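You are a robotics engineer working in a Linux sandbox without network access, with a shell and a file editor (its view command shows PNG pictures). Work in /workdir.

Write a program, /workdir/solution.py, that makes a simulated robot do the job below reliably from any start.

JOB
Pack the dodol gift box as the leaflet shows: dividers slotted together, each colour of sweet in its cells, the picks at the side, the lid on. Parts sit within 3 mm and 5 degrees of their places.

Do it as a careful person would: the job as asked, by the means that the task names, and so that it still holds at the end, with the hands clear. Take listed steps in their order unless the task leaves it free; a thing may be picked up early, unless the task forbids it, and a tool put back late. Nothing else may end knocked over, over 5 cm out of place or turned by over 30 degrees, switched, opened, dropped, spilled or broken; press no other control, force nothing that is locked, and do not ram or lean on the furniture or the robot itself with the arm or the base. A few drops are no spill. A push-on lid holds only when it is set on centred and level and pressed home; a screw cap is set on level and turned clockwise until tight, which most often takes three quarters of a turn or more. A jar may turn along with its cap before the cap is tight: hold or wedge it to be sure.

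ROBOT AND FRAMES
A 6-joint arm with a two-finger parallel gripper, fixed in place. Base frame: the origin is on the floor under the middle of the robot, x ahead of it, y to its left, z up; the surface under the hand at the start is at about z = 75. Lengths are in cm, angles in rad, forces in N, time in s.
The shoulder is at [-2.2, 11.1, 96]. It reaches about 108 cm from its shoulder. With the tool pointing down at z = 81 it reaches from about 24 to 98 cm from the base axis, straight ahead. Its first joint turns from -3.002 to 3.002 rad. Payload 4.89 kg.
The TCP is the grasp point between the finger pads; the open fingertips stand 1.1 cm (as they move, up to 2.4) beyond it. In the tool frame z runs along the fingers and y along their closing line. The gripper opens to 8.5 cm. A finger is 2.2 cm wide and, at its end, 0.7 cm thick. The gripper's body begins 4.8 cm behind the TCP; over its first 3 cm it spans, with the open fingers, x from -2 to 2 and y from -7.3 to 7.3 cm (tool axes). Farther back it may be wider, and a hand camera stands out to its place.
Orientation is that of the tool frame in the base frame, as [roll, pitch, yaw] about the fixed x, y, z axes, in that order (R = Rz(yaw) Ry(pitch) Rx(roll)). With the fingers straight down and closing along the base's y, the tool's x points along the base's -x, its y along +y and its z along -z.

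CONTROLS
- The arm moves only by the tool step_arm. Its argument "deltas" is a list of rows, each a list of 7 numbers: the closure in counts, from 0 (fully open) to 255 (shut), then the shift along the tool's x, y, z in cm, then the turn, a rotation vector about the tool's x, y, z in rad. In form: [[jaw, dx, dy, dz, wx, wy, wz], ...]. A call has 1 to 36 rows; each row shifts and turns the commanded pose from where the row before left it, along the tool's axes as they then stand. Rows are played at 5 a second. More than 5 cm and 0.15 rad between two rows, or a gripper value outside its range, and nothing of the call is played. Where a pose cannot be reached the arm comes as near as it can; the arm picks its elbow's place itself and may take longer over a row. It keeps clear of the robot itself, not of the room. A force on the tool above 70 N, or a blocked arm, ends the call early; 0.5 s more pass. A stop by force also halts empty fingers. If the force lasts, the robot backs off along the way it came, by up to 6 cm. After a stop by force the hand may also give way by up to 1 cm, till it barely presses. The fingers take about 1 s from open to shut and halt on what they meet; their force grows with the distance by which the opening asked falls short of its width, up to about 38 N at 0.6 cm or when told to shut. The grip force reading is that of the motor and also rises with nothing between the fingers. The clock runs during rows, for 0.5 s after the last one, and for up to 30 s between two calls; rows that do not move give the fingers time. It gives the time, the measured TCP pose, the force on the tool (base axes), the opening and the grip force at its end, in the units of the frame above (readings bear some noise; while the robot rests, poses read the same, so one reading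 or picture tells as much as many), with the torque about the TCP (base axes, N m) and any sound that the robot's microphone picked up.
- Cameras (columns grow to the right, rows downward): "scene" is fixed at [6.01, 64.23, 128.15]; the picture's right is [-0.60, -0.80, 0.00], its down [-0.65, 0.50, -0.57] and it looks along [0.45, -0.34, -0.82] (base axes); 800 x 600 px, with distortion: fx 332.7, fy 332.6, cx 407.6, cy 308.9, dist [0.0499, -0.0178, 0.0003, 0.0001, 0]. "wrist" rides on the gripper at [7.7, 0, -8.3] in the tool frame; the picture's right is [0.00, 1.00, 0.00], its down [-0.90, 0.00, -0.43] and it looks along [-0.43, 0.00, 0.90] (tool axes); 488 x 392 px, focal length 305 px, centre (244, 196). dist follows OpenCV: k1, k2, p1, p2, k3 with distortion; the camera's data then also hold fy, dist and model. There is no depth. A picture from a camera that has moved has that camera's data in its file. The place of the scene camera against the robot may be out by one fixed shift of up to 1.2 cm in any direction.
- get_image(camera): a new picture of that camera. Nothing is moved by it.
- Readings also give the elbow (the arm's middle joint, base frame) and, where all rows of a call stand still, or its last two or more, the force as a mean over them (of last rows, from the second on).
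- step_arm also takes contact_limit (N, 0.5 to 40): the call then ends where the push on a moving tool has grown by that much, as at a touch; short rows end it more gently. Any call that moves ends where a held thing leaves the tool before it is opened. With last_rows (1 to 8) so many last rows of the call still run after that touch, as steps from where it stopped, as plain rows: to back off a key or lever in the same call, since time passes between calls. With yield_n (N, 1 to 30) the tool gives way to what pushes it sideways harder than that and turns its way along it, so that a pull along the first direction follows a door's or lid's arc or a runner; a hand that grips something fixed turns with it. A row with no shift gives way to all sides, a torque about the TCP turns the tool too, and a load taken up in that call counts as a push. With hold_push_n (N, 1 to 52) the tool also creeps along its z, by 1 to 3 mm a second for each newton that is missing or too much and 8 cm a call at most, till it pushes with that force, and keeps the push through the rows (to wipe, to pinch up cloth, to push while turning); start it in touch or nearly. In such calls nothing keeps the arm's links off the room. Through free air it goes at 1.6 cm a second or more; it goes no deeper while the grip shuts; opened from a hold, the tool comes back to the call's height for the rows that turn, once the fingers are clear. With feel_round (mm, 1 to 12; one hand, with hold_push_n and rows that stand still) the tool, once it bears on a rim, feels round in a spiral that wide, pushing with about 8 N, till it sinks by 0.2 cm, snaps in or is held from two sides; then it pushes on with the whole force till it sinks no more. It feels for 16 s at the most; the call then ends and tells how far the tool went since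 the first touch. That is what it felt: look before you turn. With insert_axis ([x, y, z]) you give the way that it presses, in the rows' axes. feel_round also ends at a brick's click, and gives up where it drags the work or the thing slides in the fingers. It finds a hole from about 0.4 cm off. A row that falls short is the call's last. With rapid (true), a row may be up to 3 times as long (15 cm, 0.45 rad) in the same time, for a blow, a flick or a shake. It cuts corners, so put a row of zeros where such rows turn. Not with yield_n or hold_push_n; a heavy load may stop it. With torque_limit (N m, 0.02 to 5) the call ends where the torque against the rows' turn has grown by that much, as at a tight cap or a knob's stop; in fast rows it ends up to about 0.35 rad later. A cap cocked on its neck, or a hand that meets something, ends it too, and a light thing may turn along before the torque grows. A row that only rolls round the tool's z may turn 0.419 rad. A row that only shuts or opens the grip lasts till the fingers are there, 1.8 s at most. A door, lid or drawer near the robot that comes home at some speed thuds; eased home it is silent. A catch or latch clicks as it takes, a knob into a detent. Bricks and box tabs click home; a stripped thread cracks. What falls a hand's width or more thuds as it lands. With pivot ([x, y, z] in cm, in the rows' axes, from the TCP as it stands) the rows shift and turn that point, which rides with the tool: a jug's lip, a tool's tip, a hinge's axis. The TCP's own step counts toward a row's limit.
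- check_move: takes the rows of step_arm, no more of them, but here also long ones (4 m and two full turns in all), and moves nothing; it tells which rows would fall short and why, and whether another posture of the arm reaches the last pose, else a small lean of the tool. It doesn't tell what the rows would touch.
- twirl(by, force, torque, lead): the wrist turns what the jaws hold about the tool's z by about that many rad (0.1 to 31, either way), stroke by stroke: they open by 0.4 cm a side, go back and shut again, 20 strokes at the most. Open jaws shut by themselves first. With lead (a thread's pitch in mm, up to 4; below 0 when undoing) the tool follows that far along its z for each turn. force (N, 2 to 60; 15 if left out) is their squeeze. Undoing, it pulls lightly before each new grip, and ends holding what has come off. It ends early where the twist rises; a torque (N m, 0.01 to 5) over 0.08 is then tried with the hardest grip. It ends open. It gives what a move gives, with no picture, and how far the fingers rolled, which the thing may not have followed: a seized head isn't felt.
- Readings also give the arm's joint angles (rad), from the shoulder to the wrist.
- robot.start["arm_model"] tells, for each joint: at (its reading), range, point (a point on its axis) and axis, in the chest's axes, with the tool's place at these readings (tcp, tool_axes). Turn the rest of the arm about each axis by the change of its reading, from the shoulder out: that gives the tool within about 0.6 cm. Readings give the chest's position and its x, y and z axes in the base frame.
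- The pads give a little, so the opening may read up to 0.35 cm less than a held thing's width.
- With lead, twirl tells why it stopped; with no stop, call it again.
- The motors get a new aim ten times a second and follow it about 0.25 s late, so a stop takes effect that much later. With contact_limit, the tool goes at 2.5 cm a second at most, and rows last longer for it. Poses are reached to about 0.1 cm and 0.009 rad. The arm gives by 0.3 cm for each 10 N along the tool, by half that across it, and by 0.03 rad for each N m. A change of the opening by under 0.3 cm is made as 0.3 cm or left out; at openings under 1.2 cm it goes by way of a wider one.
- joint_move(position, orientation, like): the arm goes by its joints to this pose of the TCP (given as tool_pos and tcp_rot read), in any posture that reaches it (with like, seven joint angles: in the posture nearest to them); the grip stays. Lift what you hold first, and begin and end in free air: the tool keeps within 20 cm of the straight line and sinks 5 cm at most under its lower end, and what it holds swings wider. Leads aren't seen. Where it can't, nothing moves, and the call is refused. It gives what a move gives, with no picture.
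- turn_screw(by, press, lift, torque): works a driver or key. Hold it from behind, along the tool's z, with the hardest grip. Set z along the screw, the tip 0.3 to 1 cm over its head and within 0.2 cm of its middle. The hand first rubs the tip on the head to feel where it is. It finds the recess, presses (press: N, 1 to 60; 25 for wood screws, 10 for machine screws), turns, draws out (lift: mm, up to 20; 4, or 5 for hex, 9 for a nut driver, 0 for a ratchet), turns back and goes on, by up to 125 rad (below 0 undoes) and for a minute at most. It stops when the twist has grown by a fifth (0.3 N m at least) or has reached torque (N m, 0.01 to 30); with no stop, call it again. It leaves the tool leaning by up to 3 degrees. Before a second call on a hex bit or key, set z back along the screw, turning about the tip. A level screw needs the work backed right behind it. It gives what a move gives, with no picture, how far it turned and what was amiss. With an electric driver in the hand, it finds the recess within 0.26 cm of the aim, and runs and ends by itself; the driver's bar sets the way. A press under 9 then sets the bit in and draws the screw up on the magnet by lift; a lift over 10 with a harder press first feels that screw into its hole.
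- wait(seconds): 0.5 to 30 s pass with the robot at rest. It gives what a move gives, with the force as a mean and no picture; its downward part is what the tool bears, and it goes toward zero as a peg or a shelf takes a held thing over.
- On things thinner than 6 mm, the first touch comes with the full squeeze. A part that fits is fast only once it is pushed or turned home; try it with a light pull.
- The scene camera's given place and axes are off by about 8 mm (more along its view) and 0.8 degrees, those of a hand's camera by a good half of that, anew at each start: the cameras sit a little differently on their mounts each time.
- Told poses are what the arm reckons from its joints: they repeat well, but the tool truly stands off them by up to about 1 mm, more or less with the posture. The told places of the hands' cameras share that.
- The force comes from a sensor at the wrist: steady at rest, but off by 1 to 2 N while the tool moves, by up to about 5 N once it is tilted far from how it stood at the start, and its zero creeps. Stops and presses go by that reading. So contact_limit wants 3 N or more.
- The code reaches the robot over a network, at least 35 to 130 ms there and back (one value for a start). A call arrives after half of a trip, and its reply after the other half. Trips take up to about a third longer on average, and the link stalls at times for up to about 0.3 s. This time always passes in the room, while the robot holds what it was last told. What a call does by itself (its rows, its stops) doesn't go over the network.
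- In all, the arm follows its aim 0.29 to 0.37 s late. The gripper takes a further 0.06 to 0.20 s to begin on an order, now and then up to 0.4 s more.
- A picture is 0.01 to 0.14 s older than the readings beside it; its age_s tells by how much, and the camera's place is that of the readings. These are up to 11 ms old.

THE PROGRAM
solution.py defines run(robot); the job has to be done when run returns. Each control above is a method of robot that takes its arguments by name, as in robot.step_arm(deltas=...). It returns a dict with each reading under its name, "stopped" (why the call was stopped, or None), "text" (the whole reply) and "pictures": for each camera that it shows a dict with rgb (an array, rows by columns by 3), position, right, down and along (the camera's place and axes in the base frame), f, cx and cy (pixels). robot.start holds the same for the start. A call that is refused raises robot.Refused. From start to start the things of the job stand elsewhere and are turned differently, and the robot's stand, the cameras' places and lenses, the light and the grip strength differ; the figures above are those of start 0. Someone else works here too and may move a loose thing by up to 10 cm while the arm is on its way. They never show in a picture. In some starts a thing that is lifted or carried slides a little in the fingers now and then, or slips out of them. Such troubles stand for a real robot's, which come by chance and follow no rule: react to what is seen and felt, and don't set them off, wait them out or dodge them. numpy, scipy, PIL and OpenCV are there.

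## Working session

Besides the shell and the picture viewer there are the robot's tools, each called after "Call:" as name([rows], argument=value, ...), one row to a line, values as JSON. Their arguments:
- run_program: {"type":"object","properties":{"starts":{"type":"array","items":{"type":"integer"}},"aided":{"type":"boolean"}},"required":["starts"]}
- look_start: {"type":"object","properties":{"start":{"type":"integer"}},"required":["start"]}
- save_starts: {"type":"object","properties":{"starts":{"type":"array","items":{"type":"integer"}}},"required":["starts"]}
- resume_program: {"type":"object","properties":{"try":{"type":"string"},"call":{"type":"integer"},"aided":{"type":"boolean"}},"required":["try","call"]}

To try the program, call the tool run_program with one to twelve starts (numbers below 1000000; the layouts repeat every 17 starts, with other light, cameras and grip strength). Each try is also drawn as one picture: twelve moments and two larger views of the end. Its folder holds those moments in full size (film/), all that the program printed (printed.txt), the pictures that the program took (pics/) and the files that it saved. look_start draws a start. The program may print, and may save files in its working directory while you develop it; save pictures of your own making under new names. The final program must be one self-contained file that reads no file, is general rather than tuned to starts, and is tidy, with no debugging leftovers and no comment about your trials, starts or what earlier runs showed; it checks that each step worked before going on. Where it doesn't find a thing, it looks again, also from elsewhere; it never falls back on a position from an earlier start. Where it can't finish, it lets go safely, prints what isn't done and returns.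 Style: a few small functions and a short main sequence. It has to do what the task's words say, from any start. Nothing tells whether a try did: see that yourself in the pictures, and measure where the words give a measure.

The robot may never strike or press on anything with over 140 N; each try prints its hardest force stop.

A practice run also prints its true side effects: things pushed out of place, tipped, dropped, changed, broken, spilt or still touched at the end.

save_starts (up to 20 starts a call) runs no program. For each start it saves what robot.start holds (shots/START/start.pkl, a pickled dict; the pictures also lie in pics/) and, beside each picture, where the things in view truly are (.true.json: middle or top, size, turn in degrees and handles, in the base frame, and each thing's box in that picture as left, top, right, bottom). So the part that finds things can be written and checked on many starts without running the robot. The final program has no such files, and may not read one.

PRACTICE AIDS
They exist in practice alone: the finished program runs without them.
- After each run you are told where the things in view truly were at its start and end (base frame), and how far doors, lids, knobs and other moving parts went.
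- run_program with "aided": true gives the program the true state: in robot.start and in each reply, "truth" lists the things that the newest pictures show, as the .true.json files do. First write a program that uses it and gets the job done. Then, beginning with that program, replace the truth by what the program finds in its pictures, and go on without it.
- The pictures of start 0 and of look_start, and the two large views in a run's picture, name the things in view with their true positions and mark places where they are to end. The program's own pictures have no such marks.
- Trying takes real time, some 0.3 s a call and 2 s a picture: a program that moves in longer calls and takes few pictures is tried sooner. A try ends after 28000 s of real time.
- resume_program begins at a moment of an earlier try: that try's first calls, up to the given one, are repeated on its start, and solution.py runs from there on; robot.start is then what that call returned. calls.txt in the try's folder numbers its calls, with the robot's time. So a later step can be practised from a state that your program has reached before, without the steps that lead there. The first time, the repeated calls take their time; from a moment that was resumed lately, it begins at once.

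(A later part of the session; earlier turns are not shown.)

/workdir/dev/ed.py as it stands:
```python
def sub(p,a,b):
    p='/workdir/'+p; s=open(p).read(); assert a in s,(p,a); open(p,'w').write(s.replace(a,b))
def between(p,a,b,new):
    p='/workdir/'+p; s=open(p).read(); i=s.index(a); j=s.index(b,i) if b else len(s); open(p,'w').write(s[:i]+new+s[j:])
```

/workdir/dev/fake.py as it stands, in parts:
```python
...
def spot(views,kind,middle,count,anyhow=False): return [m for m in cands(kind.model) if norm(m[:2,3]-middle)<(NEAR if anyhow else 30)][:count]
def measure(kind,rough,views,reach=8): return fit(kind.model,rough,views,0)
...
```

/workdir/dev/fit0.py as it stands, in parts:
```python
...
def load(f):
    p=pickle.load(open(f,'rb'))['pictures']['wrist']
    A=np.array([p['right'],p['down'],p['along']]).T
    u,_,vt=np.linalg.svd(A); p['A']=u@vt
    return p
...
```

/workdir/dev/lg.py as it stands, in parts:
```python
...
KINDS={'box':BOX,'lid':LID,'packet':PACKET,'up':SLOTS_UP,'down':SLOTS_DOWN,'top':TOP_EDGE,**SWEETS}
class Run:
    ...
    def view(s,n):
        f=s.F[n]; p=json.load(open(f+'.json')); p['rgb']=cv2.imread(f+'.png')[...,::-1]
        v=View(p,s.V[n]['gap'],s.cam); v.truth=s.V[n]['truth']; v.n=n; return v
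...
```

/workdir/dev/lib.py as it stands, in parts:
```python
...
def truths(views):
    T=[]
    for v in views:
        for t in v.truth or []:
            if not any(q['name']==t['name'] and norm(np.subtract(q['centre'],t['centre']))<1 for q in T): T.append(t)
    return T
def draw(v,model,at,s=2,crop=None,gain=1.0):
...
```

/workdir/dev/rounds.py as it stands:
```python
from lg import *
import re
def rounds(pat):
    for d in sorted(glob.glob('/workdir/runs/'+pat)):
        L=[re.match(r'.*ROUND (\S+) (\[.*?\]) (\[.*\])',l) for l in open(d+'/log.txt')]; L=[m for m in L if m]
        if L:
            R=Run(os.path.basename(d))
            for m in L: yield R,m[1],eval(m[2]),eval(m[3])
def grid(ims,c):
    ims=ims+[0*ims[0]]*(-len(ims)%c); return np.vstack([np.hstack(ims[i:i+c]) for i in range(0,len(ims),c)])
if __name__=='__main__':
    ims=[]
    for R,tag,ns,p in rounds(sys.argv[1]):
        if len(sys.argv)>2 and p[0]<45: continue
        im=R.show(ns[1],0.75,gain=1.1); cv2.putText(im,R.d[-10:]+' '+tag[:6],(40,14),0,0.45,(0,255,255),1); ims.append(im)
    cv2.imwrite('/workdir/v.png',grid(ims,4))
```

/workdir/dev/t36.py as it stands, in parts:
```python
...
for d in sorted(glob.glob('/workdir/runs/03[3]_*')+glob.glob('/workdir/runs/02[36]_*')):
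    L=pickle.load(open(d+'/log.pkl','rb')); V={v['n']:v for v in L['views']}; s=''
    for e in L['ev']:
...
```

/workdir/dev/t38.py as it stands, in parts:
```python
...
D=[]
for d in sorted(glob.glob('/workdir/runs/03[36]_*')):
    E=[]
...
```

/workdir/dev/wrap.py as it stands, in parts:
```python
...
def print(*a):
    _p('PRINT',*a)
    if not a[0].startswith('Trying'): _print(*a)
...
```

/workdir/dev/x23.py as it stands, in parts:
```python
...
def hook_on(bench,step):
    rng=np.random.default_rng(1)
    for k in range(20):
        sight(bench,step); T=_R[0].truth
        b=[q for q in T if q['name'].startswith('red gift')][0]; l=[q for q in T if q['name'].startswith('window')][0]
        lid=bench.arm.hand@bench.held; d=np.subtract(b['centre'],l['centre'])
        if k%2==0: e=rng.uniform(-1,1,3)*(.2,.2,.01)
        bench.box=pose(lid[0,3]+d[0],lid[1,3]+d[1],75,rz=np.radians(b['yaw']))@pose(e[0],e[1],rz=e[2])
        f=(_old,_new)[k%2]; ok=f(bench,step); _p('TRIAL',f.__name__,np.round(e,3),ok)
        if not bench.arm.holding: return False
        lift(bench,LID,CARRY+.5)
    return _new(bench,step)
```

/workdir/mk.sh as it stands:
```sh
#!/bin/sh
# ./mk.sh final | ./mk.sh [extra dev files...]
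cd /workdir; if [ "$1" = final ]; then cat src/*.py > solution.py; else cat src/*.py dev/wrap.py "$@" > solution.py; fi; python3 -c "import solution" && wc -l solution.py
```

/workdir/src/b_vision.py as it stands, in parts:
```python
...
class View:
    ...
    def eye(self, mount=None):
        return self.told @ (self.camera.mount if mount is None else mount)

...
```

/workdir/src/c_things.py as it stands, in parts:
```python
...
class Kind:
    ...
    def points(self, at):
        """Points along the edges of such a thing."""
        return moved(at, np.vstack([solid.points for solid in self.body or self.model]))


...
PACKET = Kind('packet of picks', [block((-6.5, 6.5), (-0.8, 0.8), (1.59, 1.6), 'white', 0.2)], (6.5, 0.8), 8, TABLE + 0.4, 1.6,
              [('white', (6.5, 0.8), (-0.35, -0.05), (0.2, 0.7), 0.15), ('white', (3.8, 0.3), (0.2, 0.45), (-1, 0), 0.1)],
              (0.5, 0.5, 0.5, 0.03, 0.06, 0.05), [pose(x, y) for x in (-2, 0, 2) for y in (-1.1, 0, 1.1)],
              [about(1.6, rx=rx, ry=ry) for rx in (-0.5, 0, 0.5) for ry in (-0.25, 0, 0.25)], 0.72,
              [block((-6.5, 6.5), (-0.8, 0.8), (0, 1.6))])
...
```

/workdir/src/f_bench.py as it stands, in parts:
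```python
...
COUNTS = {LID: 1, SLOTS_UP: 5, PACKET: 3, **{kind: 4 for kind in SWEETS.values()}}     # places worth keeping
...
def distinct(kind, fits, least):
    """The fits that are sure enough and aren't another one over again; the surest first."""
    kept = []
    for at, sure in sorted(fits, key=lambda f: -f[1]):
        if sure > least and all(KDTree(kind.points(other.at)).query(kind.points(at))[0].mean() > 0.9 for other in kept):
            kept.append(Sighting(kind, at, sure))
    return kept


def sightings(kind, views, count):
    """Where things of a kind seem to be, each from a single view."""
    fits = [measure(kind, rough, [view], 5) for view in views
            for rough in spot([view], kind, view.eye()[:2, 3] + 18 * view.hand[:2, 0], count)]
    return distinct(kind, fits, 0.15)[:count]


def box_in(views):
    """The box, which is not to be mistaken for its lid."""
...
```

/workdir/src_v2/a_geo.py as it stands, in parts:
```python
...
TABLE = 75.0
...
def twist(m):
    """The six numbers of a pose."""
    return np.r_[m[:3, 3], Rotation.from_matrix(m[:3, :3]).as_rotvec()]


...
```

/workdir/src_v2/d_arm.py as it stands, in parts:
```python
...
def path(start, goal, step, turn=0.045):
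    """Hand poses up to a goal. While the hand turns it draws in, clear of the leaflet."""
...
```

View /workdir/v.png

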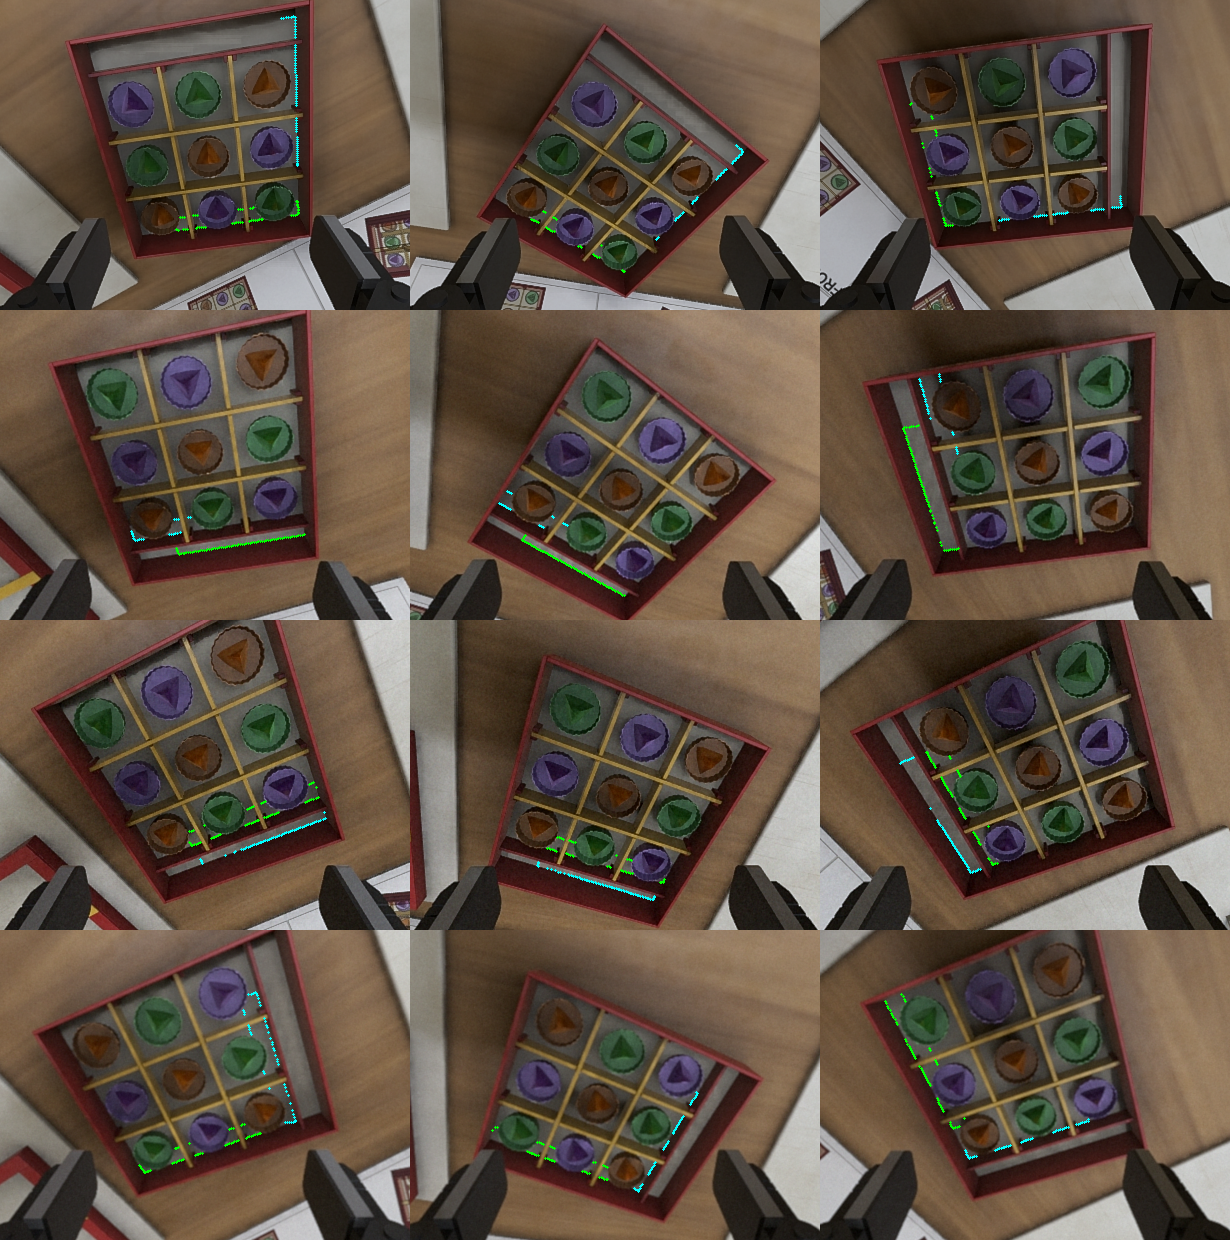

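```bash
cd /workdir/dev; cat > t41.py <<'EOF'
from rounds import *
TN={'box':'red gift','lid':'window','packet':'bamboo','up':'slotted','down':'slotted','brown':'brown','green':'green','purple':'purple'}
def sunk(kind,at): return TABLE-kind.points(at)[:,2].min()
if sys.argv[1]=='ex':
    for d in sorted(glob.glob('/workdir/runs/0[23][346]_*')):
        if not os.path.exists(d+'/log.pkl'): continue
        L=pickle.load(open(d+'/log.pkl','rb'))
        s=[f"{e['n']}:{e['name']} {e['sure']:.2f} s{sunk(KINDS[e['name']],e['at']):.2f}" for e in L['ev'] if e['by']=='examine' and sunk(KINDS[e['name']],e['at'])>.3]
        if s: print(os.path.basename(d),' | '.join(s)[:400])
else:
  for d in sorted(glob.glob('/workdir/runs/03[36]_*'))[int(sys.argv[1])::2]:
    R=Run(os.path.basename(d)); views=[R.view(n) for n in list(R.V)[:6]]; T=truths(views); s=''
    for name in ('packet',):
        kind=KINDS[name]
        fits=[measure(kind,rough,[view],5) for view in views for rough in spot([view],kind,view.eye()[:2,3]+18*view.hand[:2,0],3)]
        for e in distinct(kind,fits,.15)[:6]:
            ok=any(t['name'].startswith(TN[name]) and norm(np.subtract(t['centre'][:2],e.at[:2,3]))<2 for t in T)
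            s+=f" {'*' if ok else ''}{e.sure:.2f}/s{sunk(kind,e.at):.1f}"
    print(d[-12:],s,flush=True)
EOF
OMP_NUM_THREADS=1 python3 t41.py ex; OMP_NUM_THREADS=1 python3 t41.py 0 > o1.txt & OMP_NUM_THREADS=1 python3 t41.py 1 > o2.txt; wait; cat o1.txt o2.txt
```

```text
023_start5 756:packet 0.66 s0.47 | 772:packet 0.65 s0.48
026_start13 1094:purple 0.60 s0.75 | 1094:purple 0.48 s1.94 | 1114:purple 0.66 s2.02 | 1133:purple 0.59 s1.62 | 1152:purple 0.47 s1.06
026_start16 1202:packet 0.68 s1.53 | 1218:packet 0.68 s1.64
026_start3 1125:purple 0.48 s1.02
026_start8 1226:packet 0.81 s0.92
033_start104 71:up 0.63 s0.32
036_start105 213:up 0.65 s0.30 | 736:purple 0.46 s1.18
036_start109 636:green 0.52 s1.71
036_start112 292:brown 0.56 s2.07
036_start115 684:packet 0.78 s1.59
033_start100  0.98/s-0.1 0.69/s-0.6 0.66/s-0.3 0.65/s-0.3 0.64/s-0.4 0.62/s-0.3
033_start102  *1.00/s-0.5 0.59/s0.4 0.58/s-0.3 0.55/s0.4 0.55/s-0.1 0.53/s-0.2
033_start104  *0.97/s-0.2 0.71/s-1.7 0.67/s-0.1 0.59/s-0.1 0.57/s-0.2 0.56/s-0.2
033_start106  *0.98/s-1.2 0.66/s0.2 0.61/s-0.2 0.57/s-0.2 0.56/s-0.6 0.55/s-0.6
033_start108  *0.98/s-0.1 0.97/s-0.6 0.71/s0.9 0.68/s0.1 0.67/s-0.5 0.59/s0.5
036_start109  *1.00/s-0.8 0.80/s0.5 0.65/s-0.5 0.56/s-0.1 0.54/s0.0 0.53/s-0.3
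036_start111  *0.99/s-0.1 0.69/s-0.3 0.63/s-0.0 0.57/s0.1 0.56/s-0.5 0.55/s-0.3
036_start113  *0.97/s-0.2 0.81/s0.3 0.76/s-0.6 0.56/s-0.9 0.56/s0.7 0.55/s-0.1
036_start115  *0.96/s-0.8 0.84/s-0.4 0.66/s-0.4 0.66/s-0.1 0.58/s-0.4 0.53/s-0.4
033_start101  *0.98/s-0.2 0.66/s-0.5 0.64/s0.6 0.64/s-0.0 0.56/s-0.5 0.55/s-0.4
033_start103  *0.95/s-1.2 0.61/s-0.0 0.60/s-0.3 0.49/s-0.6 0.48/s-0.3 0.47/s-1.0
033_start105  *0.99/s-1.0 0.65/s-0.0 0.63/s-0.6 0.57/s0.1 0.53/s0.4 0.49/s-0.0
033_start107  *1.00/s-0.6 0.64/s-0.6 0.60/s-0.3 0.58/s-0.9 0.57/s-0.1 0.56/s-0.6
036_start105  *0.99/s-0.4 0.69/s-1.0 0.61/s0.0 0.57/s0.1 0.55/s0.1 0.54/s0.4
036_start110  *0.98/s-0.4 0.62/s0.5 0.61/s-0.4 0.60/s-0.3 0.56/s-0.2 0.55/s0.1
036_start112  *0.99/s-0.6 0.74/s0.2 0.65/s-0.3 0.60/s0.2 0.59/s0.9 0.57/s-0.3
036_start114  *0.97/s-0.1 0.95/s-1.1 0.68/s-0.6 0.67/s-0.5 0.62/s0.1 0.60/s0.1
036_start116  *0.95/s-0.4 0.63/s-0.3 0.61/s-0.4 0.59/s-0.3 0.57/s-0.3 0.55/s-1.0
```

```bash
cd /workdir && PYTHONPATH=dev python3 - <<'EOF'
from ed import *
sub('src/f_bench.py','''    """The fits that are sure enough and aren't another one over again; the surest first."""
    kept = []
    for at, sure in sorted(fits, key=lambda f: -f[1]):
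''','''    """The fits that are sure enough, aren't sunk into the table and aren't another one over again; the surest first."""
    kept, fits = [], [(at, sure - max(TABLE - 0.5 - kind.points(at)[:, 2].min(), 0)) for at, sure in fits]
    for at, sure in sorted(fits, key=lambda f: -f[1]):
''')
EOF
cd dev; cat > t42.py <<'EOF'
from rounds import *
R=Run('036_start113'); views=[R.view(n) for n in list(R.V)[:6]]; kind=PACKET; rng=np.random.default_rng(0)
for k in (1,2):
  view=views[k]
  for t in range(5):
    rs=spot([view],kind,view.eye()[:2,3]+18*view.hand[:2,0]+rng.uniform(-.12,.12,2)*(t>0),6)
    print(k,[(np.round(r[:2,3]).tolist(),round(measure(kind,r,[view],5)[1],2)) for r in rs])
cv2.imwrite('/workdir/v.png',np.hstack([draw(views[k],None,None,1) for k in (1,2)]))
EOF
rm -f ../v.png; OMP_NUM_THREADS=1 python3 t42.py
```

```text
1 [([59.0, 20.0], np.float64(0.81)), ([49.0, -9.0], np.float64(0.56)), ([37.0, -2.0], np.float64(0.97)), ([49.0, -5.0], np.float64(0.48)), ([68.0, 19.0], np.float64(0.45)), ([75.0, 31.0], np.float64(0.32))]
1 [([59.0, 20.0], np.float64(0.63)), ([49.0, -10.0], np.float64(0.55)), ([37.0, -2.0], np.float64(0.97)), ([49.0, -6.0], np.float64(0.48)), ([68.0, 19.0], np.float64(0.42)), ([75.0, 30.0], np.float64(0.45))]
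1 [([59.0, 20.0], np.float64(0.68)), ([49.0, -10.0], np.float64(0.56)), ([37.0, -2.0], np.float64(0.97)), ([49.0, -6.0], np.float64(0.49)), ([68.0, 19.0], np.float64(0.42)), ([58.0, 3.0], np.float64(0.54))]
1 [([59.0, 20.0], np.float64(0.81)), ([49.0, -10.0], np.float64(0.55)), ([37.0, -2.0], np.float64(0.97)), ([49.0, -6.0], np.float64(0.47)), ([68.0, 19.0], np.float64(0.42)), ([75.0, 30.0], np.float64(0.45))]
1 [([59.0, 20.0], np.float64(0.81)), ([37.0, -2.0], np.float64(0.97)), ([49.0, -10.0], np.float64(0.56)), ([49.0, -6.0], np.float64(0.47)), ([68.0, 19.0], np.float64(0.42)), ([75.0, 30.0], np.float64(0.45))]
2 [([64.0, 3.0], np.float64(0.45)), ([49.0, -9.0], np.float64(0.48)), ([61.0, 19.0], np.float64(0.76)), ([37.0, -2.0], np.float64(0.99)), ([48.0, -28.0], np.float64(0.48)), ([49.0, -6.0], np.float64(0.56))]
2 [([64.0, 3.0], np.float64(0.47)), ([49.0, -9.0], np.float64(0.48)), ([60.0, 20.0], np.float64(0.75)), ([37.0, -2.0], np.float64(0.99)), ([48.0, -28.0], np.float64(0.49)), ([63.0, -9.0], np.float64(0.62))]
2 [([64.0, 3.0], np.float64(0.46)), ([49.0, -9.0], np.float64(0.48)), ([60.0, 20.0], np.float64(0.75)), ([37.0, -3.0], np.float64(0.99)), ([48.0, -28.0], np.float64(0.48)), ([63.0, -9.0], np.float64(0.63))]
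2 [([64.0, 3.0], np.float64(0.45)), ([49.0, -9.0], np.float64(0.48)), ([60.0, 19.0], np.float64(0.76)), ([38.0, -2.0], np.float64(0.99)), ([63.0, -9.0], np.float64(0.62)), ([48.0, -28.0], np.float64(0.48))]
2 [([64.0, 3.0], np.float64(0.44)), ([49.0, -9.0], np.float64(0.48)), ([61.0, 19.0], np.float64(0.76)), ([37.0, -2.0], np.float64(0.99)), ([48.0, -28.0], np.float64(0.48)), ([63.0, -9.0], np.float64(0.63))]
```

```bash
cd /workdir && PYTHONPATH=dev python3 - <<'EOF'
from ed import *
sub('src/f_bench.py','view.hand[:2, 0], count)]','view.hand[:2, 0], 2 * count)]')
EOF
cd dev; cat > t43.py <<'EOF'
from rounds import *
TN={'box':'red gift','lid':'window','packet':'bamboo','up':'slotted','down':'slotted','brown':'brown','green':'green','purple':'purple'}
for d in sorted(glob.glob('/workdir/runs/03[36]_*'))[int(sys.argv[1])::2]:
    R=Run(os.path.basename(d)); views=[R.view(n) for n in list(R.V)[:6]]; T=truths(views); s=''; t0=time.process_time()
    b=box_in(views); s+=' box '+('ok' if any(t['name'].startswith('red gift') and norm(np.subtract(t['centre'][:2],b[:2,3]))<2.5 for t in T) else '??')
    for name,kind in KINDS.items():
        if kind in COUNTS:
            s+=' '+name+' '+','.join(('*' if any(t['name'].startswith(TN[name]) and norm(np.subtract(t['centre'][:2],e.at[:2,3]))<2 for t in T) else '')+f'{100*e.sure:.0f}' for e in sightings(kind,views,COUNTS[kind]))
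    print(d[-12:-9]+d[-3:],s,f'{time.process_time()-t0:.0f}s',flush=True)
EOF
OMP_NUM_THREADS=1 timeout 570 python3 t43.py 0 > o1.txt & OMP_NUM_THREADS=1 timeout 570 python3 t43.py 1 > o2.txt; wait; cat o1.txt o2.txt
```

```text
033100  box ?? lid 95 packet 98,78,69 up 94,92,90,89,70 brown 72,72,67,40 green 75,67,65,45 purple 81,76,71,51 29s
033102  box ok lid *95 packet *100,77,58 up *90,*90,*87,*86,63 brown *69,*68,*66,36 green *73,*66,*62,42 purple *75,*73,*65,46 32s
033104  box ok lid *91 packet *97,71,71 up *93,*90,*88,*85,61 brown *71,*68,*66,37 green *78,*68,*68,26 purple *69,*69,*66 30s
033106  box ok lid *92 packet *98,66,61 up *92,*91,*89,*88,79 brown *70,*69,*66,40 green *68,*67,*66,54 purple *77,*75,*73 31s
033108  box ok lid *92 packet *98,97,68 up *97,*92,*89,*87,77 brown *77,*74,*73,41 green *73,*72,*70 purple *80,*75,*69 32s
036109  box ok lid *92 packet *100,79,68 up *94,*92,*91,*90,77 brown *76,*75,*72,40 green *75,*73,*72 purple *73,*73,*72 32s
036111  box ok lid *92 packet *99,69,63 up *92,*92,*89,*86,78 brown *73,*69,*69,38 green *72,*70,*70 purple *76,*75,*65 30s
036113  box ok lid *94 packet *99,81,76 up *88,*87,*87,*85,61 brown *61,*61,*58,35 green *65,*64,*61,40 purple *63,*62,*57,39 31s
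036115  box ok lid *96 packet *96,84,66 up *93,*91,*89,*86,71 brown *69,*68,*68,42 green *72,*69,*66,56 purple *73,*72,*67,44 31s
033101  box ok lid *92 packet *98,66,64 up *90,*90,*88,*85,71 brown *66,*65,*64,35 green *74,*74,*69 purple *69,*68,*65 30s
033103  box ok lid *93 packet *95,61,60 up *91,*87,*85,*85,71 brown *67,*65,*56,36 green *64,*64,*62,40 purple *67,*62,*52,40 31s
033105  box ok lid *93 packet *99,66,65 up *90,*89,*82,*77,59 brown *76,*68,*64,39 green *68,*63,*57,49 purple *74,*69,*68 32s
033107  box ok lid *95 packet *100,67,64 up *95,*94,*89,*89,69 brown *76,*74,*67,40 green *73,*73,*71 purple *81,*76,*74,49 29s
036105  box ok lid *92 packet *99,69,64 up *90,*85,*83,*82,68 brown *71,*67,*63,38 green *72,*64,*59,50 purple *78,*70,*68 33s
036110  box ok lid *93 packet *98,68,62 up *92,*92,*89,*88,59 brown *67,*64,*63,44 green *73,*71,*65 purple *71,*69,*63 34s
036112  box ok lid *93 packet *99,74,66 up *86,*84,*81,*76,60 brown *64,*63,*63,39 green *63,*63,*62 purple *64,*62,*56 35s
036114  box ok lid *93 packet *97,95,68 up *91,*90,*87,*86,67 brown *70,*68,*64,36 green *70,*66,*62 purple *77,*70,*58 32s
036116  box ok lid *94 packet *95,65,64 up *95,*93,*90,*89,66 brown *75,*74,*66,41 green *77,*75,*70 purple *83,*79,*77 30s
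```

```bash
cd /workdir; for r in 033_start108 036_start114; do grep -m1 survey runs/$r/log.txt | grep -o "packet[^;]*;" | tr '\n' ' '; grep -m1 "track_box" runs/$r/log.txt >/dev/null; grep "examine packet" runs/$r/log.txt | cut -c1-160; done; cd dev; cat > t44.py <<'EOF'
from rounds import *
ims=[]
for d in ('033_start108','036_start114'):
    R=Run(d); views=[R.view(n) for n in list(R.V)[:6]]; kind=PACKET
    F=sorted([(*measure(kind,r,[v],5),v) for v in views for r in spot([v],kind,v.eye()[:2,3]+18*v.hand[:2,0],6)],key=lambda f:-f[1])
    T=[t for t in truths(views) if t['name'].startswith('bamboo')][0]
    at,s,v=[f for f in F if norm(f[0][:2,3]-T['centre'][:2])>3][0]; print(twist(at),s); ims.append(draw(v,kind.model,at,1.5))
cv2.imwrite('/workdir/v.png',np.hstack(ims))
EOF
rm -f ../v.png; OMP_NUM_THREADS=1 python3 t44.py
```

```text
packet 41,5 0.98; packet 72,18 0.97; packet 71,8 0.71; [712] examine packet lead 40.9,5.1,-0.0 y6 t0 0.92 [706, 709, 712]: 40.9,5.1,-0.0 y6 t0 0.92 <err 0.19 0.07 -0.04 y-174 t0>
[751] examine packet lead 73.0,18.8,0.4 y-14 t0 0.00 [745, 748, 751]: 73.2,18.8,0.4 y166 t3 0.97 <err 0.08 0.19 -0.05 y167 t0>
packet 41,-10 0.98; packet 69,19 0.95; packet 64,1 0.69; [665] examine packet lead 40.9,-10.0,0.5 y35 t6 0.90 [659, 662, 665]: 40.9,-10.0,0.5 y35 t6 0.91 <err 0.09 -0.05 -0.01 y-145 t5>
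[72.065 18.325 75.711 -0.036 -0.016 -0.247] 0.9673009294162133
[68.942 19.332 76.502  0.022 -0.072  1.381] 0.9545187946196212
```

View /workdir/v.png

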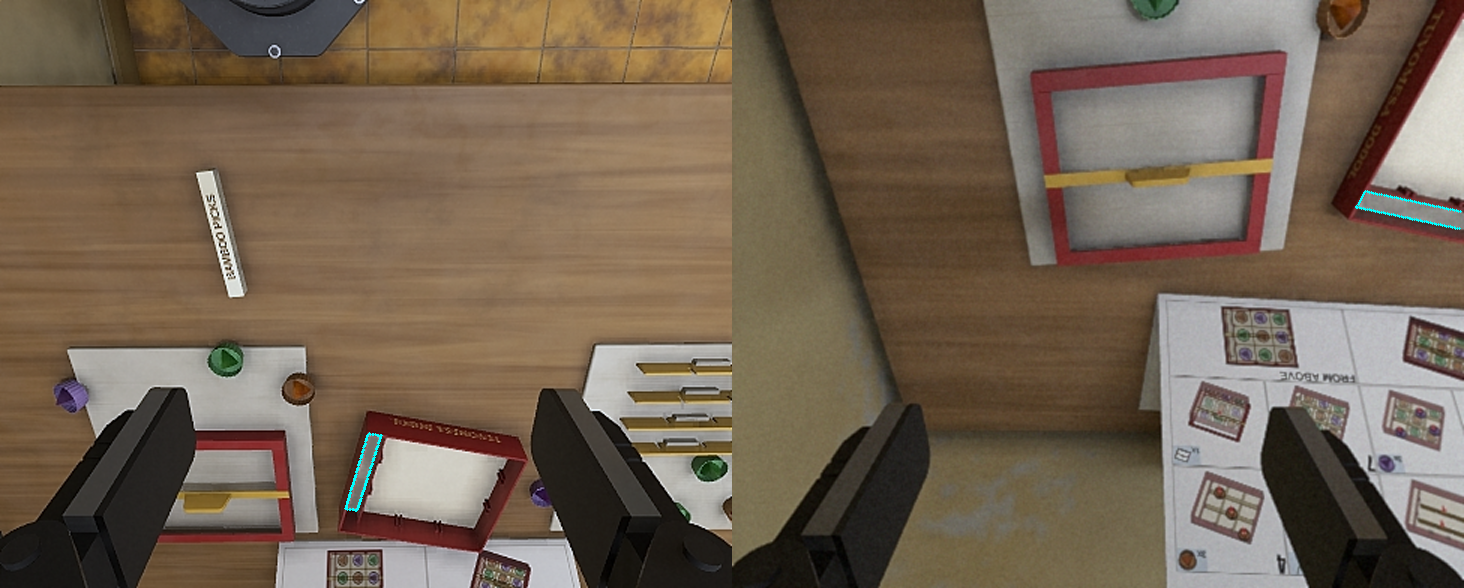

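```bash
cd /workdir; cat dev/x17.py; ./mk.sh dev/x17.py; OMP_NUM_THREADS=1 timeout 500 python3 -c "print(1)"
```

```text
_place=place; _seen={}; _rng=np.random.default_rng()
def place(bench,step):
    arm=bench.arm; n=_seen[step]=_seen.get(step,0)+1
    if _rng.random()<(.55 if n==1 else .1):
        P=[*path(arm.hand,over(bench,step,CARRY),.9,.045)]; u=_rng.choice([0,_rng.random(),_rng.random(),_rng.uniform(.7,1),1]); k=min(int(u*len(P)),len(P)-1); k0=max(k-6,0)
        arm.play(P[:k0]); P=(P+[P[-1]]*4)[k0:k+4]; rows=arm.rows(P)
        for r in rows[k-k0:]: r[0]=round(30*(OPEN-arm.gap-.45))
        arm.read(arm.robot.step_arm(deltas=rows)); arm.play([arm.hand]); arm.holding=False; _p('INJECT',f'{u:.2f}'); raise Mishap('a move was stopped')
    return _place(bench,step)
1359 solution.py
1
```

Call:
run_program(starts=[119,122,127,132,133,134], aided=true)

```text
start 119: the program ran to its end; ended at 1361 s after 798 calls; force stops 16, the hardest at 101 N; side effects: none; picture: runs/039_start119/film.png
truly, at the start (base frame, cm): red gift box middle [61.3, 11.0, 77.0], turned -87.0 degrees; slotted card divider middle [46.5, 43.7, 76.8], turned -90.0 degrees; slotted card divider middle [50.5, 43.7, 76.8], turned -90.0 degrees; slotted card divider middle [54.5, 43.7, 76.8], turned -90.0 degrees; slotted card divider middle [58.5, 43.7, 76.8], turned -90.0 degrees; brown soursop sweet middle [73.6, 52.1, 77.3], turned -19.0 degrees; brown soursop sweet middle [64.0, 52.2, 77.3], turned 51.0 degrees; brown soursop sweet middle [51.7, -9.7, 77.3], turned -90.0 degrees; green pandan sweet middle [72.0, 39.4, 77.3], turned 148.0 degrees; green pandan sweet middle [66.1, 45.5, 77.3], turned -10.0 degrees; green pandan sweet middle [39.5,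 -18.3, 76.5], turned 147.0 degrees; purple yam sweet middle [70.2, 26.3, 76.5], turned -41.0 degrees; purple yam sweet middle [64.0, 35.2, 77.3], turned 145.0 degrees; purple yam sweet middle [46.5, -28.3, 77.3], turned 148.0 degrees; bamboo pick packet middle [37.3, -1.8, 75.8], turned -132.0 degrees; window lid middle [66.7, -15.0, 77.9], turned -90.0 degrees
truly, at the end (base frame, cm): red gift box middle [62.1, 12.6, 77.0], turned -86.0 degrees; slotted card divider middle [64.8, 14.1, 76.4], turned -86.0 degrees; slotted card divider middle [59.1, 13.6, 76.4], turned -86.0 degrees; slotted card divider middle [62.2, 11.0, 76.4], turned -176.0 degrees; slotted card divider middle [61.8, 16.7, 76.4], turned -176.0 degrees; brown soursop sweet middle [56.6, 7.7, 76.9], turned -88.0 degrees; brown soursop sweet middle [61.9, 13.8, 76.9], turned -85.0 degrees; brown soursop sweet middle [67.1, 19.9, 76.9], turned -85.0 degrees; green pandan sweet middle [64.8, 15.7, 78.9], turned 149.0 degrees; green pandan sweet middle [67.6, 14.2, 76.9], turned -86.0 degrees; green pandan sweet middle [62.3, 8.2, 76.9], turned 155.0 degrees; purple yam sweet middle [70.2, 26.3, 76.5], turned -41.0 degrees; purple yam sweet middle [66.5, 39.8, 77.3], turned 143.0 degrees; purple yam sweet middle [46.5, -28.3, 77.3], turned 148.0 degrees; bamboo pick packet middle [37.3, -1.8, 75.8], turned -132.0 degrees; window lid middle [66.7, -15.0, 77.9], turned -90.0 degrees
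Not done: green sweet, purple sweet, purple sweet, purple sweet, packet of picks, lid

start 122: the program ran to its end; ended at 2092 s after 1198 calls; force stops 0; side effects: none; picture: runs/039_start122/film.png
truly, at the start (base frame, cm): red gift box middle [75.8, 5.9, 77.0], turned 180.0 degrees; slotted card divider middle [56.5, 38.7, 76.8], turned -90.0 degrees; slotted card divider middle [60.5, 38.7, 76.8], turned -90.0 degrees; slotted card divider middle [64.5, 38.7, 76.8], turned -90.0 degrees; slotted card divider middle [68.5, 38.7, 76.8], turned -90.0 degrees; brown soursop sweet middle [82.5, 51.4, 77.3], turned -92.0 degrees; brown soursop sweet middle [74.0, 47.2, 77.3], turned 51.0 degrees; brown soursop sweet middle [60.8, -12.4, 77.3], turned -169.0 degrees; green pandan sweet middle [84.7, 40.5, 77.3], turned -133.0 degrees; green pandan sweet middle [77.6, 39.3, 77.3], turned -169.0 degrees; green pandan sweet middle [54.1, -18.1, 77.3], turned -107.0 degrees; purple yam sweet middle [82.9, 19.9, 76.5], turned 57.0 degrees; purple yam sweet middle [78.6, 30.2, 77.3], turned 93.0 degrees; purple yam sweet middle [54.7, -31.4, 77.3], turned -67.0 degrees; bamboo pick packet middle [51.0, -7.8, 76.2], turned -67.0 degrees; window lid middle [74.6, -21.1, 77.9], turned -91.0 degrees
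truly, at the end (base frame, cm): red gift box middle [78.1, 5.2, 77.0], turned -179.0 degrees; slotted card divider middle [79.4, 2.3, 76.4], turned -179.0 degrees; slotted card divider middle [79.4, 8.1, 76.4], turned -179.0 degrees; slotted card divider middle [76.6, 5.2, 76.4], turned -89.0 degrees; slotted card divider middle [82.3, 5.2, 76.4], turned 91.0 degrees; brown soursop sweet middle [73.7, 10.8, 76.9], turned 61.0 degrees; brown soursop sweet middle [79.4, 5.2, 76.9], turned -60.0 degrees; brown soursop sweet middle [85.3, -0.4, 76.9], turned -178.0 degrees; green pandan sweet middle [85.1, 11.0, 76.9], turned -57.0 degrees; green pandan sweet middle [73.7, 5.0, 76.9], turned -56.0 degrees; green pandan sweet middle [79.4, -0.6, 76.9], turned 179.0 degrees; purple yam sweet middle [79.4, 10.8, 76.9], turned -176.0 degrees; purple yam sweet middle [85.2, 5.3, 76.9], turned 62.0 degrees; purple yam sweet middle [73.9, -0.6, 76.9], turned 62.0 degrees; window lid middle [78.0, 5.1, 79.5], turned 1.0 degrees
The box is packed.

start 127: the program ran to its end; ended at 1859 s after 1076 calls; force stops 0; side effects: none; picture: runs/039_start127/film.png
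truly, at the start (base frame, cm): red gift box middle [67.4, 19.2, 77.0], turned 158.0 degrees; slotted card divider middle [51.5, 48.7, 76.8], turned -90.0 degrees; slotted card divider middle [55.5, 48.7, 76.8], turned -90.0 degrees; slotted card divider middle [59.5, 48.7, 76.8], turned -90.0 degrees; slotted card divider middle [63.5, 48.7, 76.8], turned -90.0 degrees; brown soursop sweet middle [79.2, 62.9, 77.1], turned 125.0 degrees; brown soursop sweet middle [69.0, 63.0, 77.1], turned 13.0 degrees; brown soursop sweet middle [56.1, -1.5, 77.3], turned 17.0 degrees; green pandan sweet middle [71.0, 55.1, 77.3], turned 53.0 degrees; green pandan sweet middle [69.0, 48.7, 77.3], turned 98.0 degrees; green pandan sweet middle [55.7, -15.1, 77.3], turned -6.0 degrees; purple yam sweet middle [77.6, 39.8, 77.3], turned 144.0 degrees; purple yam sweet middle [69.0, 40.2, 77.3], turned 145.0 degrees; purple yam sweet middle [48.5, -24.3, 77.0], turned 122.0 degrees; bamboo pick packet middle [43.2, -4.1, 76.3], turned 171.0 degrees; window lid middle [74.3, -16.5, 77.8], turned 94.0 degrees
truly, at the end (base frame, cm): red gift box middle [68.6, 19.3, 77.0], turned 160.0 degrees; slotted card divider middle [68.8, 16.2, 76.4], turned 160.0 degrees; slotted card divider middle [70.7, 21.6, 76.4], turned 160.0 degrees; slotted card divider middle [67.1, 19.8, 76.4], turned -110.0 degrees; slotted card divider middle [72.5, 17.9, 76.4], turned -110.0 degrees; brown soursop sweet middle [66.3, 26.2, 76.9], turned -79.0 degrees; brown soursop sweet middle [69.7, 18.9, 76.9], turned 38.0 degrees; brown soursop sweet middle [73.2, 11.5, 76.9], turned -79.0 degrees; green pandan sweet middle [77.0, 22.3, 76.9], turned 162.0 degrees; green pandan sweet middle [64.3, 20.9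, 76.9], turned 162.0 degrees; green pandan sweet middle [67.8, 13.6, 76.9], turned 40.0 degrees; purple yam sweet middle [71.6, 24.3, 76.9], turned 162.0 degrees; purple yam sweet middle [75.1, 17.0, 76.9], turned 40.0 degrees; purple yam sweet middle [62.4, 15.4, 76.9], turned -80.0 degrees; window lid middle [68.6, 19.4, 79.5], turned 160.0 degrees
The box is packed.

start 132: the program ran to its end; ended at 2174 s after 1188 calls; force stops 0; side effects: none; picture: runs/039_start132/film.png
truly, at the start (base frame, cm): red gift box middle [59.5, 15.7, 77.0], turned -6.0 degrees; slotted card divider middle [47.7, 43.6, 76.8], turned -90.0 degrees; slotted card divider middle [51.7, 43.6, 76.8], turned -90.0 degrees; slotted card divider middle [55.7, 43.6, 76.8], turned -90.0 degrees; slotted card divider middle [59.7, 43.6, 76.8], turned -90.0 degrees; brown soursop sweet middle [75.2, 51.7, 77.3], turned 0.0 degrees; brown soursop sweet middle [65.2, 52.1, 77.3], turned 51.0 degrees; brown soursop sweet middle [51.8, -4.0, 77.3], turned -165.0 degrees; green pandan sweet middle [73.5, 40.5, 77.3], turned -103.0 degrees; green pandan sweet middle [64.1, 42.0, 77.3], turned 152.0 degrees; green pandan sweet middle [53.6, -16.7, 77.3], turned 9.0 degrees; purple yam sweet middle [73.8, 33.3, 77.3], turned 98.0 degrees; purple yam sweet middle [65.2, 31.3, 77.3], turned -60.0 degrees; purple yam sweet middle [51.2, -25.2, 77.3], turned 130.0 degrees; bamboo pick packet middle [44.2, -4.6, 76.5], turned 113.0 degrees; window lid middle [66.2, -11.9, 77.9], turned -87.0 degrees
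truly, at the end (base frame, cm): red gift box middle [58.0, 15.2, 77.0], turned -5.0 degrees; slotted card divider middle [57.0, 18.1, 76.4], turned 175.0 degrees; slotted card divider middle [56.5, 12.5, 76.4], turned 175.0 degrees; slotted card divider middle [59.6, 15.1, 76.4], turned -95.0 degrees; slotted card divider middle [53.9, 15.5, 76.4], turned 85.0 degrees; brown soursop sweet middle [61.9, 9.1, 76.9], turned -7.0 degrees; brown soursop sweet middle [56.8, 15.4, 76.9], turned 115.0 degrees; brown soursop sweet middle [51.6, 21.6, 76.9], turned 115.0 degrees; green pandan sweet middle [50.5, 10.1, 76.9], turned -6.0 degrees; green pandan sweet middle [62.4, 14.7, 76.9], turned -126.0 degrees; green pandan sweet middle [57.4, 21.1, 76.9], turned 118.0 degrees; purple yam sweet middle [56.3, 9.7, 76.9], turned 116.0 degrees; purple yam sweet middle [51.0, 15.8, 76.9], turned -125.0 degrees; purple yam sweet middle [63.0, 20.4, 76.9], turned -126.0 degrees; bamboo pick packet middle [66.6, 14.3, 76.2], turned -95.0 degrees; window lid middle [57.9, 15.3, 79.5], turned -5.0 degrees
The box is packed.

start 133: the program ran to its end; ended at 2045 s after 1117 calls; force stops 0; side effects: none; picture: runs/039_start133/film.png
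truly, at the start (base frame, cm): red gift box middle [59.4, 17.9, 77.0], turned -167.0 degrees; slotted card divider middle [46.5, 52.8, 76.8], turned -90.0 degrees; slotted card divider middle [50.5, 52.8, 76.8], turned -90.0 degrees; slotted card divider middle [54.5, 52.8, 76.8], turned -90.0 degrees; slotted card divider middle [58.5, 52.8, 76.8], turned -90.0 degrees; brown soursop sweet middle [71.1, 61.2, 77.3], turned -90.0 degrees; brown soursop sweet middle [64.8, 67.0, 77.0], turned 174.0 degrees; brown soursop sweet middle [50.9, 1.8, 77.3], turned 80.0 degrees; green pandan sweet middle [71.9, 53.6, 77.3], turned -5.0 degrees; green pandan sweet middle [64.1, 58.0, 77.3], turned -7.0 degrees; green pandan sweet middle [40.2, 4.8, 76.5], turned -145.0 degrees; purple yam sweet middle [71.9, 41.0, 77.3], turned 123.0 degrees; purple yam sweet middle [65.6, 39.3, 77.3], turned 14.0 degrees; purple yam sweet middle [37.0, -13.5, 76.5], turned 29.0 degrees; bamboo pick packet middle [46.7, -9.1, 76.6], turned -92.0 degrees; window lid middle [65.8, -9.8, 77.9], turned -92.0 degrees
truly, at the end (base frame, cm): red gift box middle [56.6, 15.3, 77.0], turned -169.0 degrees; slotted card divider middle [58.4, 12.8, 76.4], turned -169.0 degrees; slotted card divider middle [57.3, 18.3, 76.4], turned -169.0 degrees; slotted card divider middle [55.0, 15.0, 76.4], turned -79.0 degrees; slotted card divider middle [60.6, 16.1, 76.4], turned -79.0 degrees; brown soursop sweet middle [51.2, 20.0, 76.9], turned -49.0 degrees; brown soursop sweet middle [57.8, 15.6, 76.9], turned -167.0 degrees; brown soursop sweet middle [64.5, 11.1, 76.9], turned -49.0 degrees; green pandan sweet middle [62.4, 22.3, 76.9], turned -170.0 degrees; green pandan sweet middle [52.2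, 14.5, 76.9], turned 69.0 degrees; green pandan sweet middle [58.9, 10.0, 76.9], turned 70.0 degrees; purple yam sweet middle [56.8, 21.2, 76.9], turned -167.0 degrees; purple yam sweet middle [63.5, 16.7, 76.9], turned -46.0 degrees; purple yam sweet middle [53.3, 8.7, 76.9], turned -49.0 degrees; bamboo pick packet middle [48.3, 13.6, 76.2], turned 101.0 degrees; window lid middle [56.6, 15.3, 79.5], turned 11.0 degrees
The box is packed.

start 134: the program ran to its end; ended at 1793 s after 1037 calls; force stops 0; side effects: none; picture: runs/039_start134/film.png
truly, at the start (base frame, cm): 
truly, at the end (base frame, cm): red gift box middle [58.5, 18.8, 77.0], turned -79.0 degrees; slotted card divider middle [61.0, 20.6, 76.4], turned -79.0 degrees; slotted card divider middle [55.5, 19.6, 76.4], turned -79.0 degrees; slotted card divider middle [58.8, 17.3, 76.4], turned -169.0 degrees; slotted card divider middle [57.8, 22.9, 76.4], turned -169.0 degrees; brown soursop sweet middle [53.8, 13.3, 76.9], turned -81.0 degrees; brown soursop sweet middle [58.3, 20.1, 76.9], turned 41.0 degrees; brown soursop sweet middle [62.9, 26.8, 76.9], turned 41.0 degrees; green pandan sweet middle [51.6, 24.6, 76.9], turned 41.0 degrees; green pandan sweet middle [59.3, 14.5, 76.9], turned -80.0 degrees; green pandan sweet middle [63.9, 21.1, 76.9], turned -81.0 degrees; purple yam sweet middle [52.8, 19.0, 76.9], turned 162.0 degrees; purple yam sweet middle [57.2, 25.7, 76.9], turned -79.0 degrees; purple yam sweet middle [64.9, 15.5, 76.9], turned 42.0 degrees; bamboo pick packet middle [60.1, 10.4, 76.2], turned -169.0 degrees; window lid middle [58.5, 18.8, 79.5], turned 101.0 degrees
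The box is packed.
```

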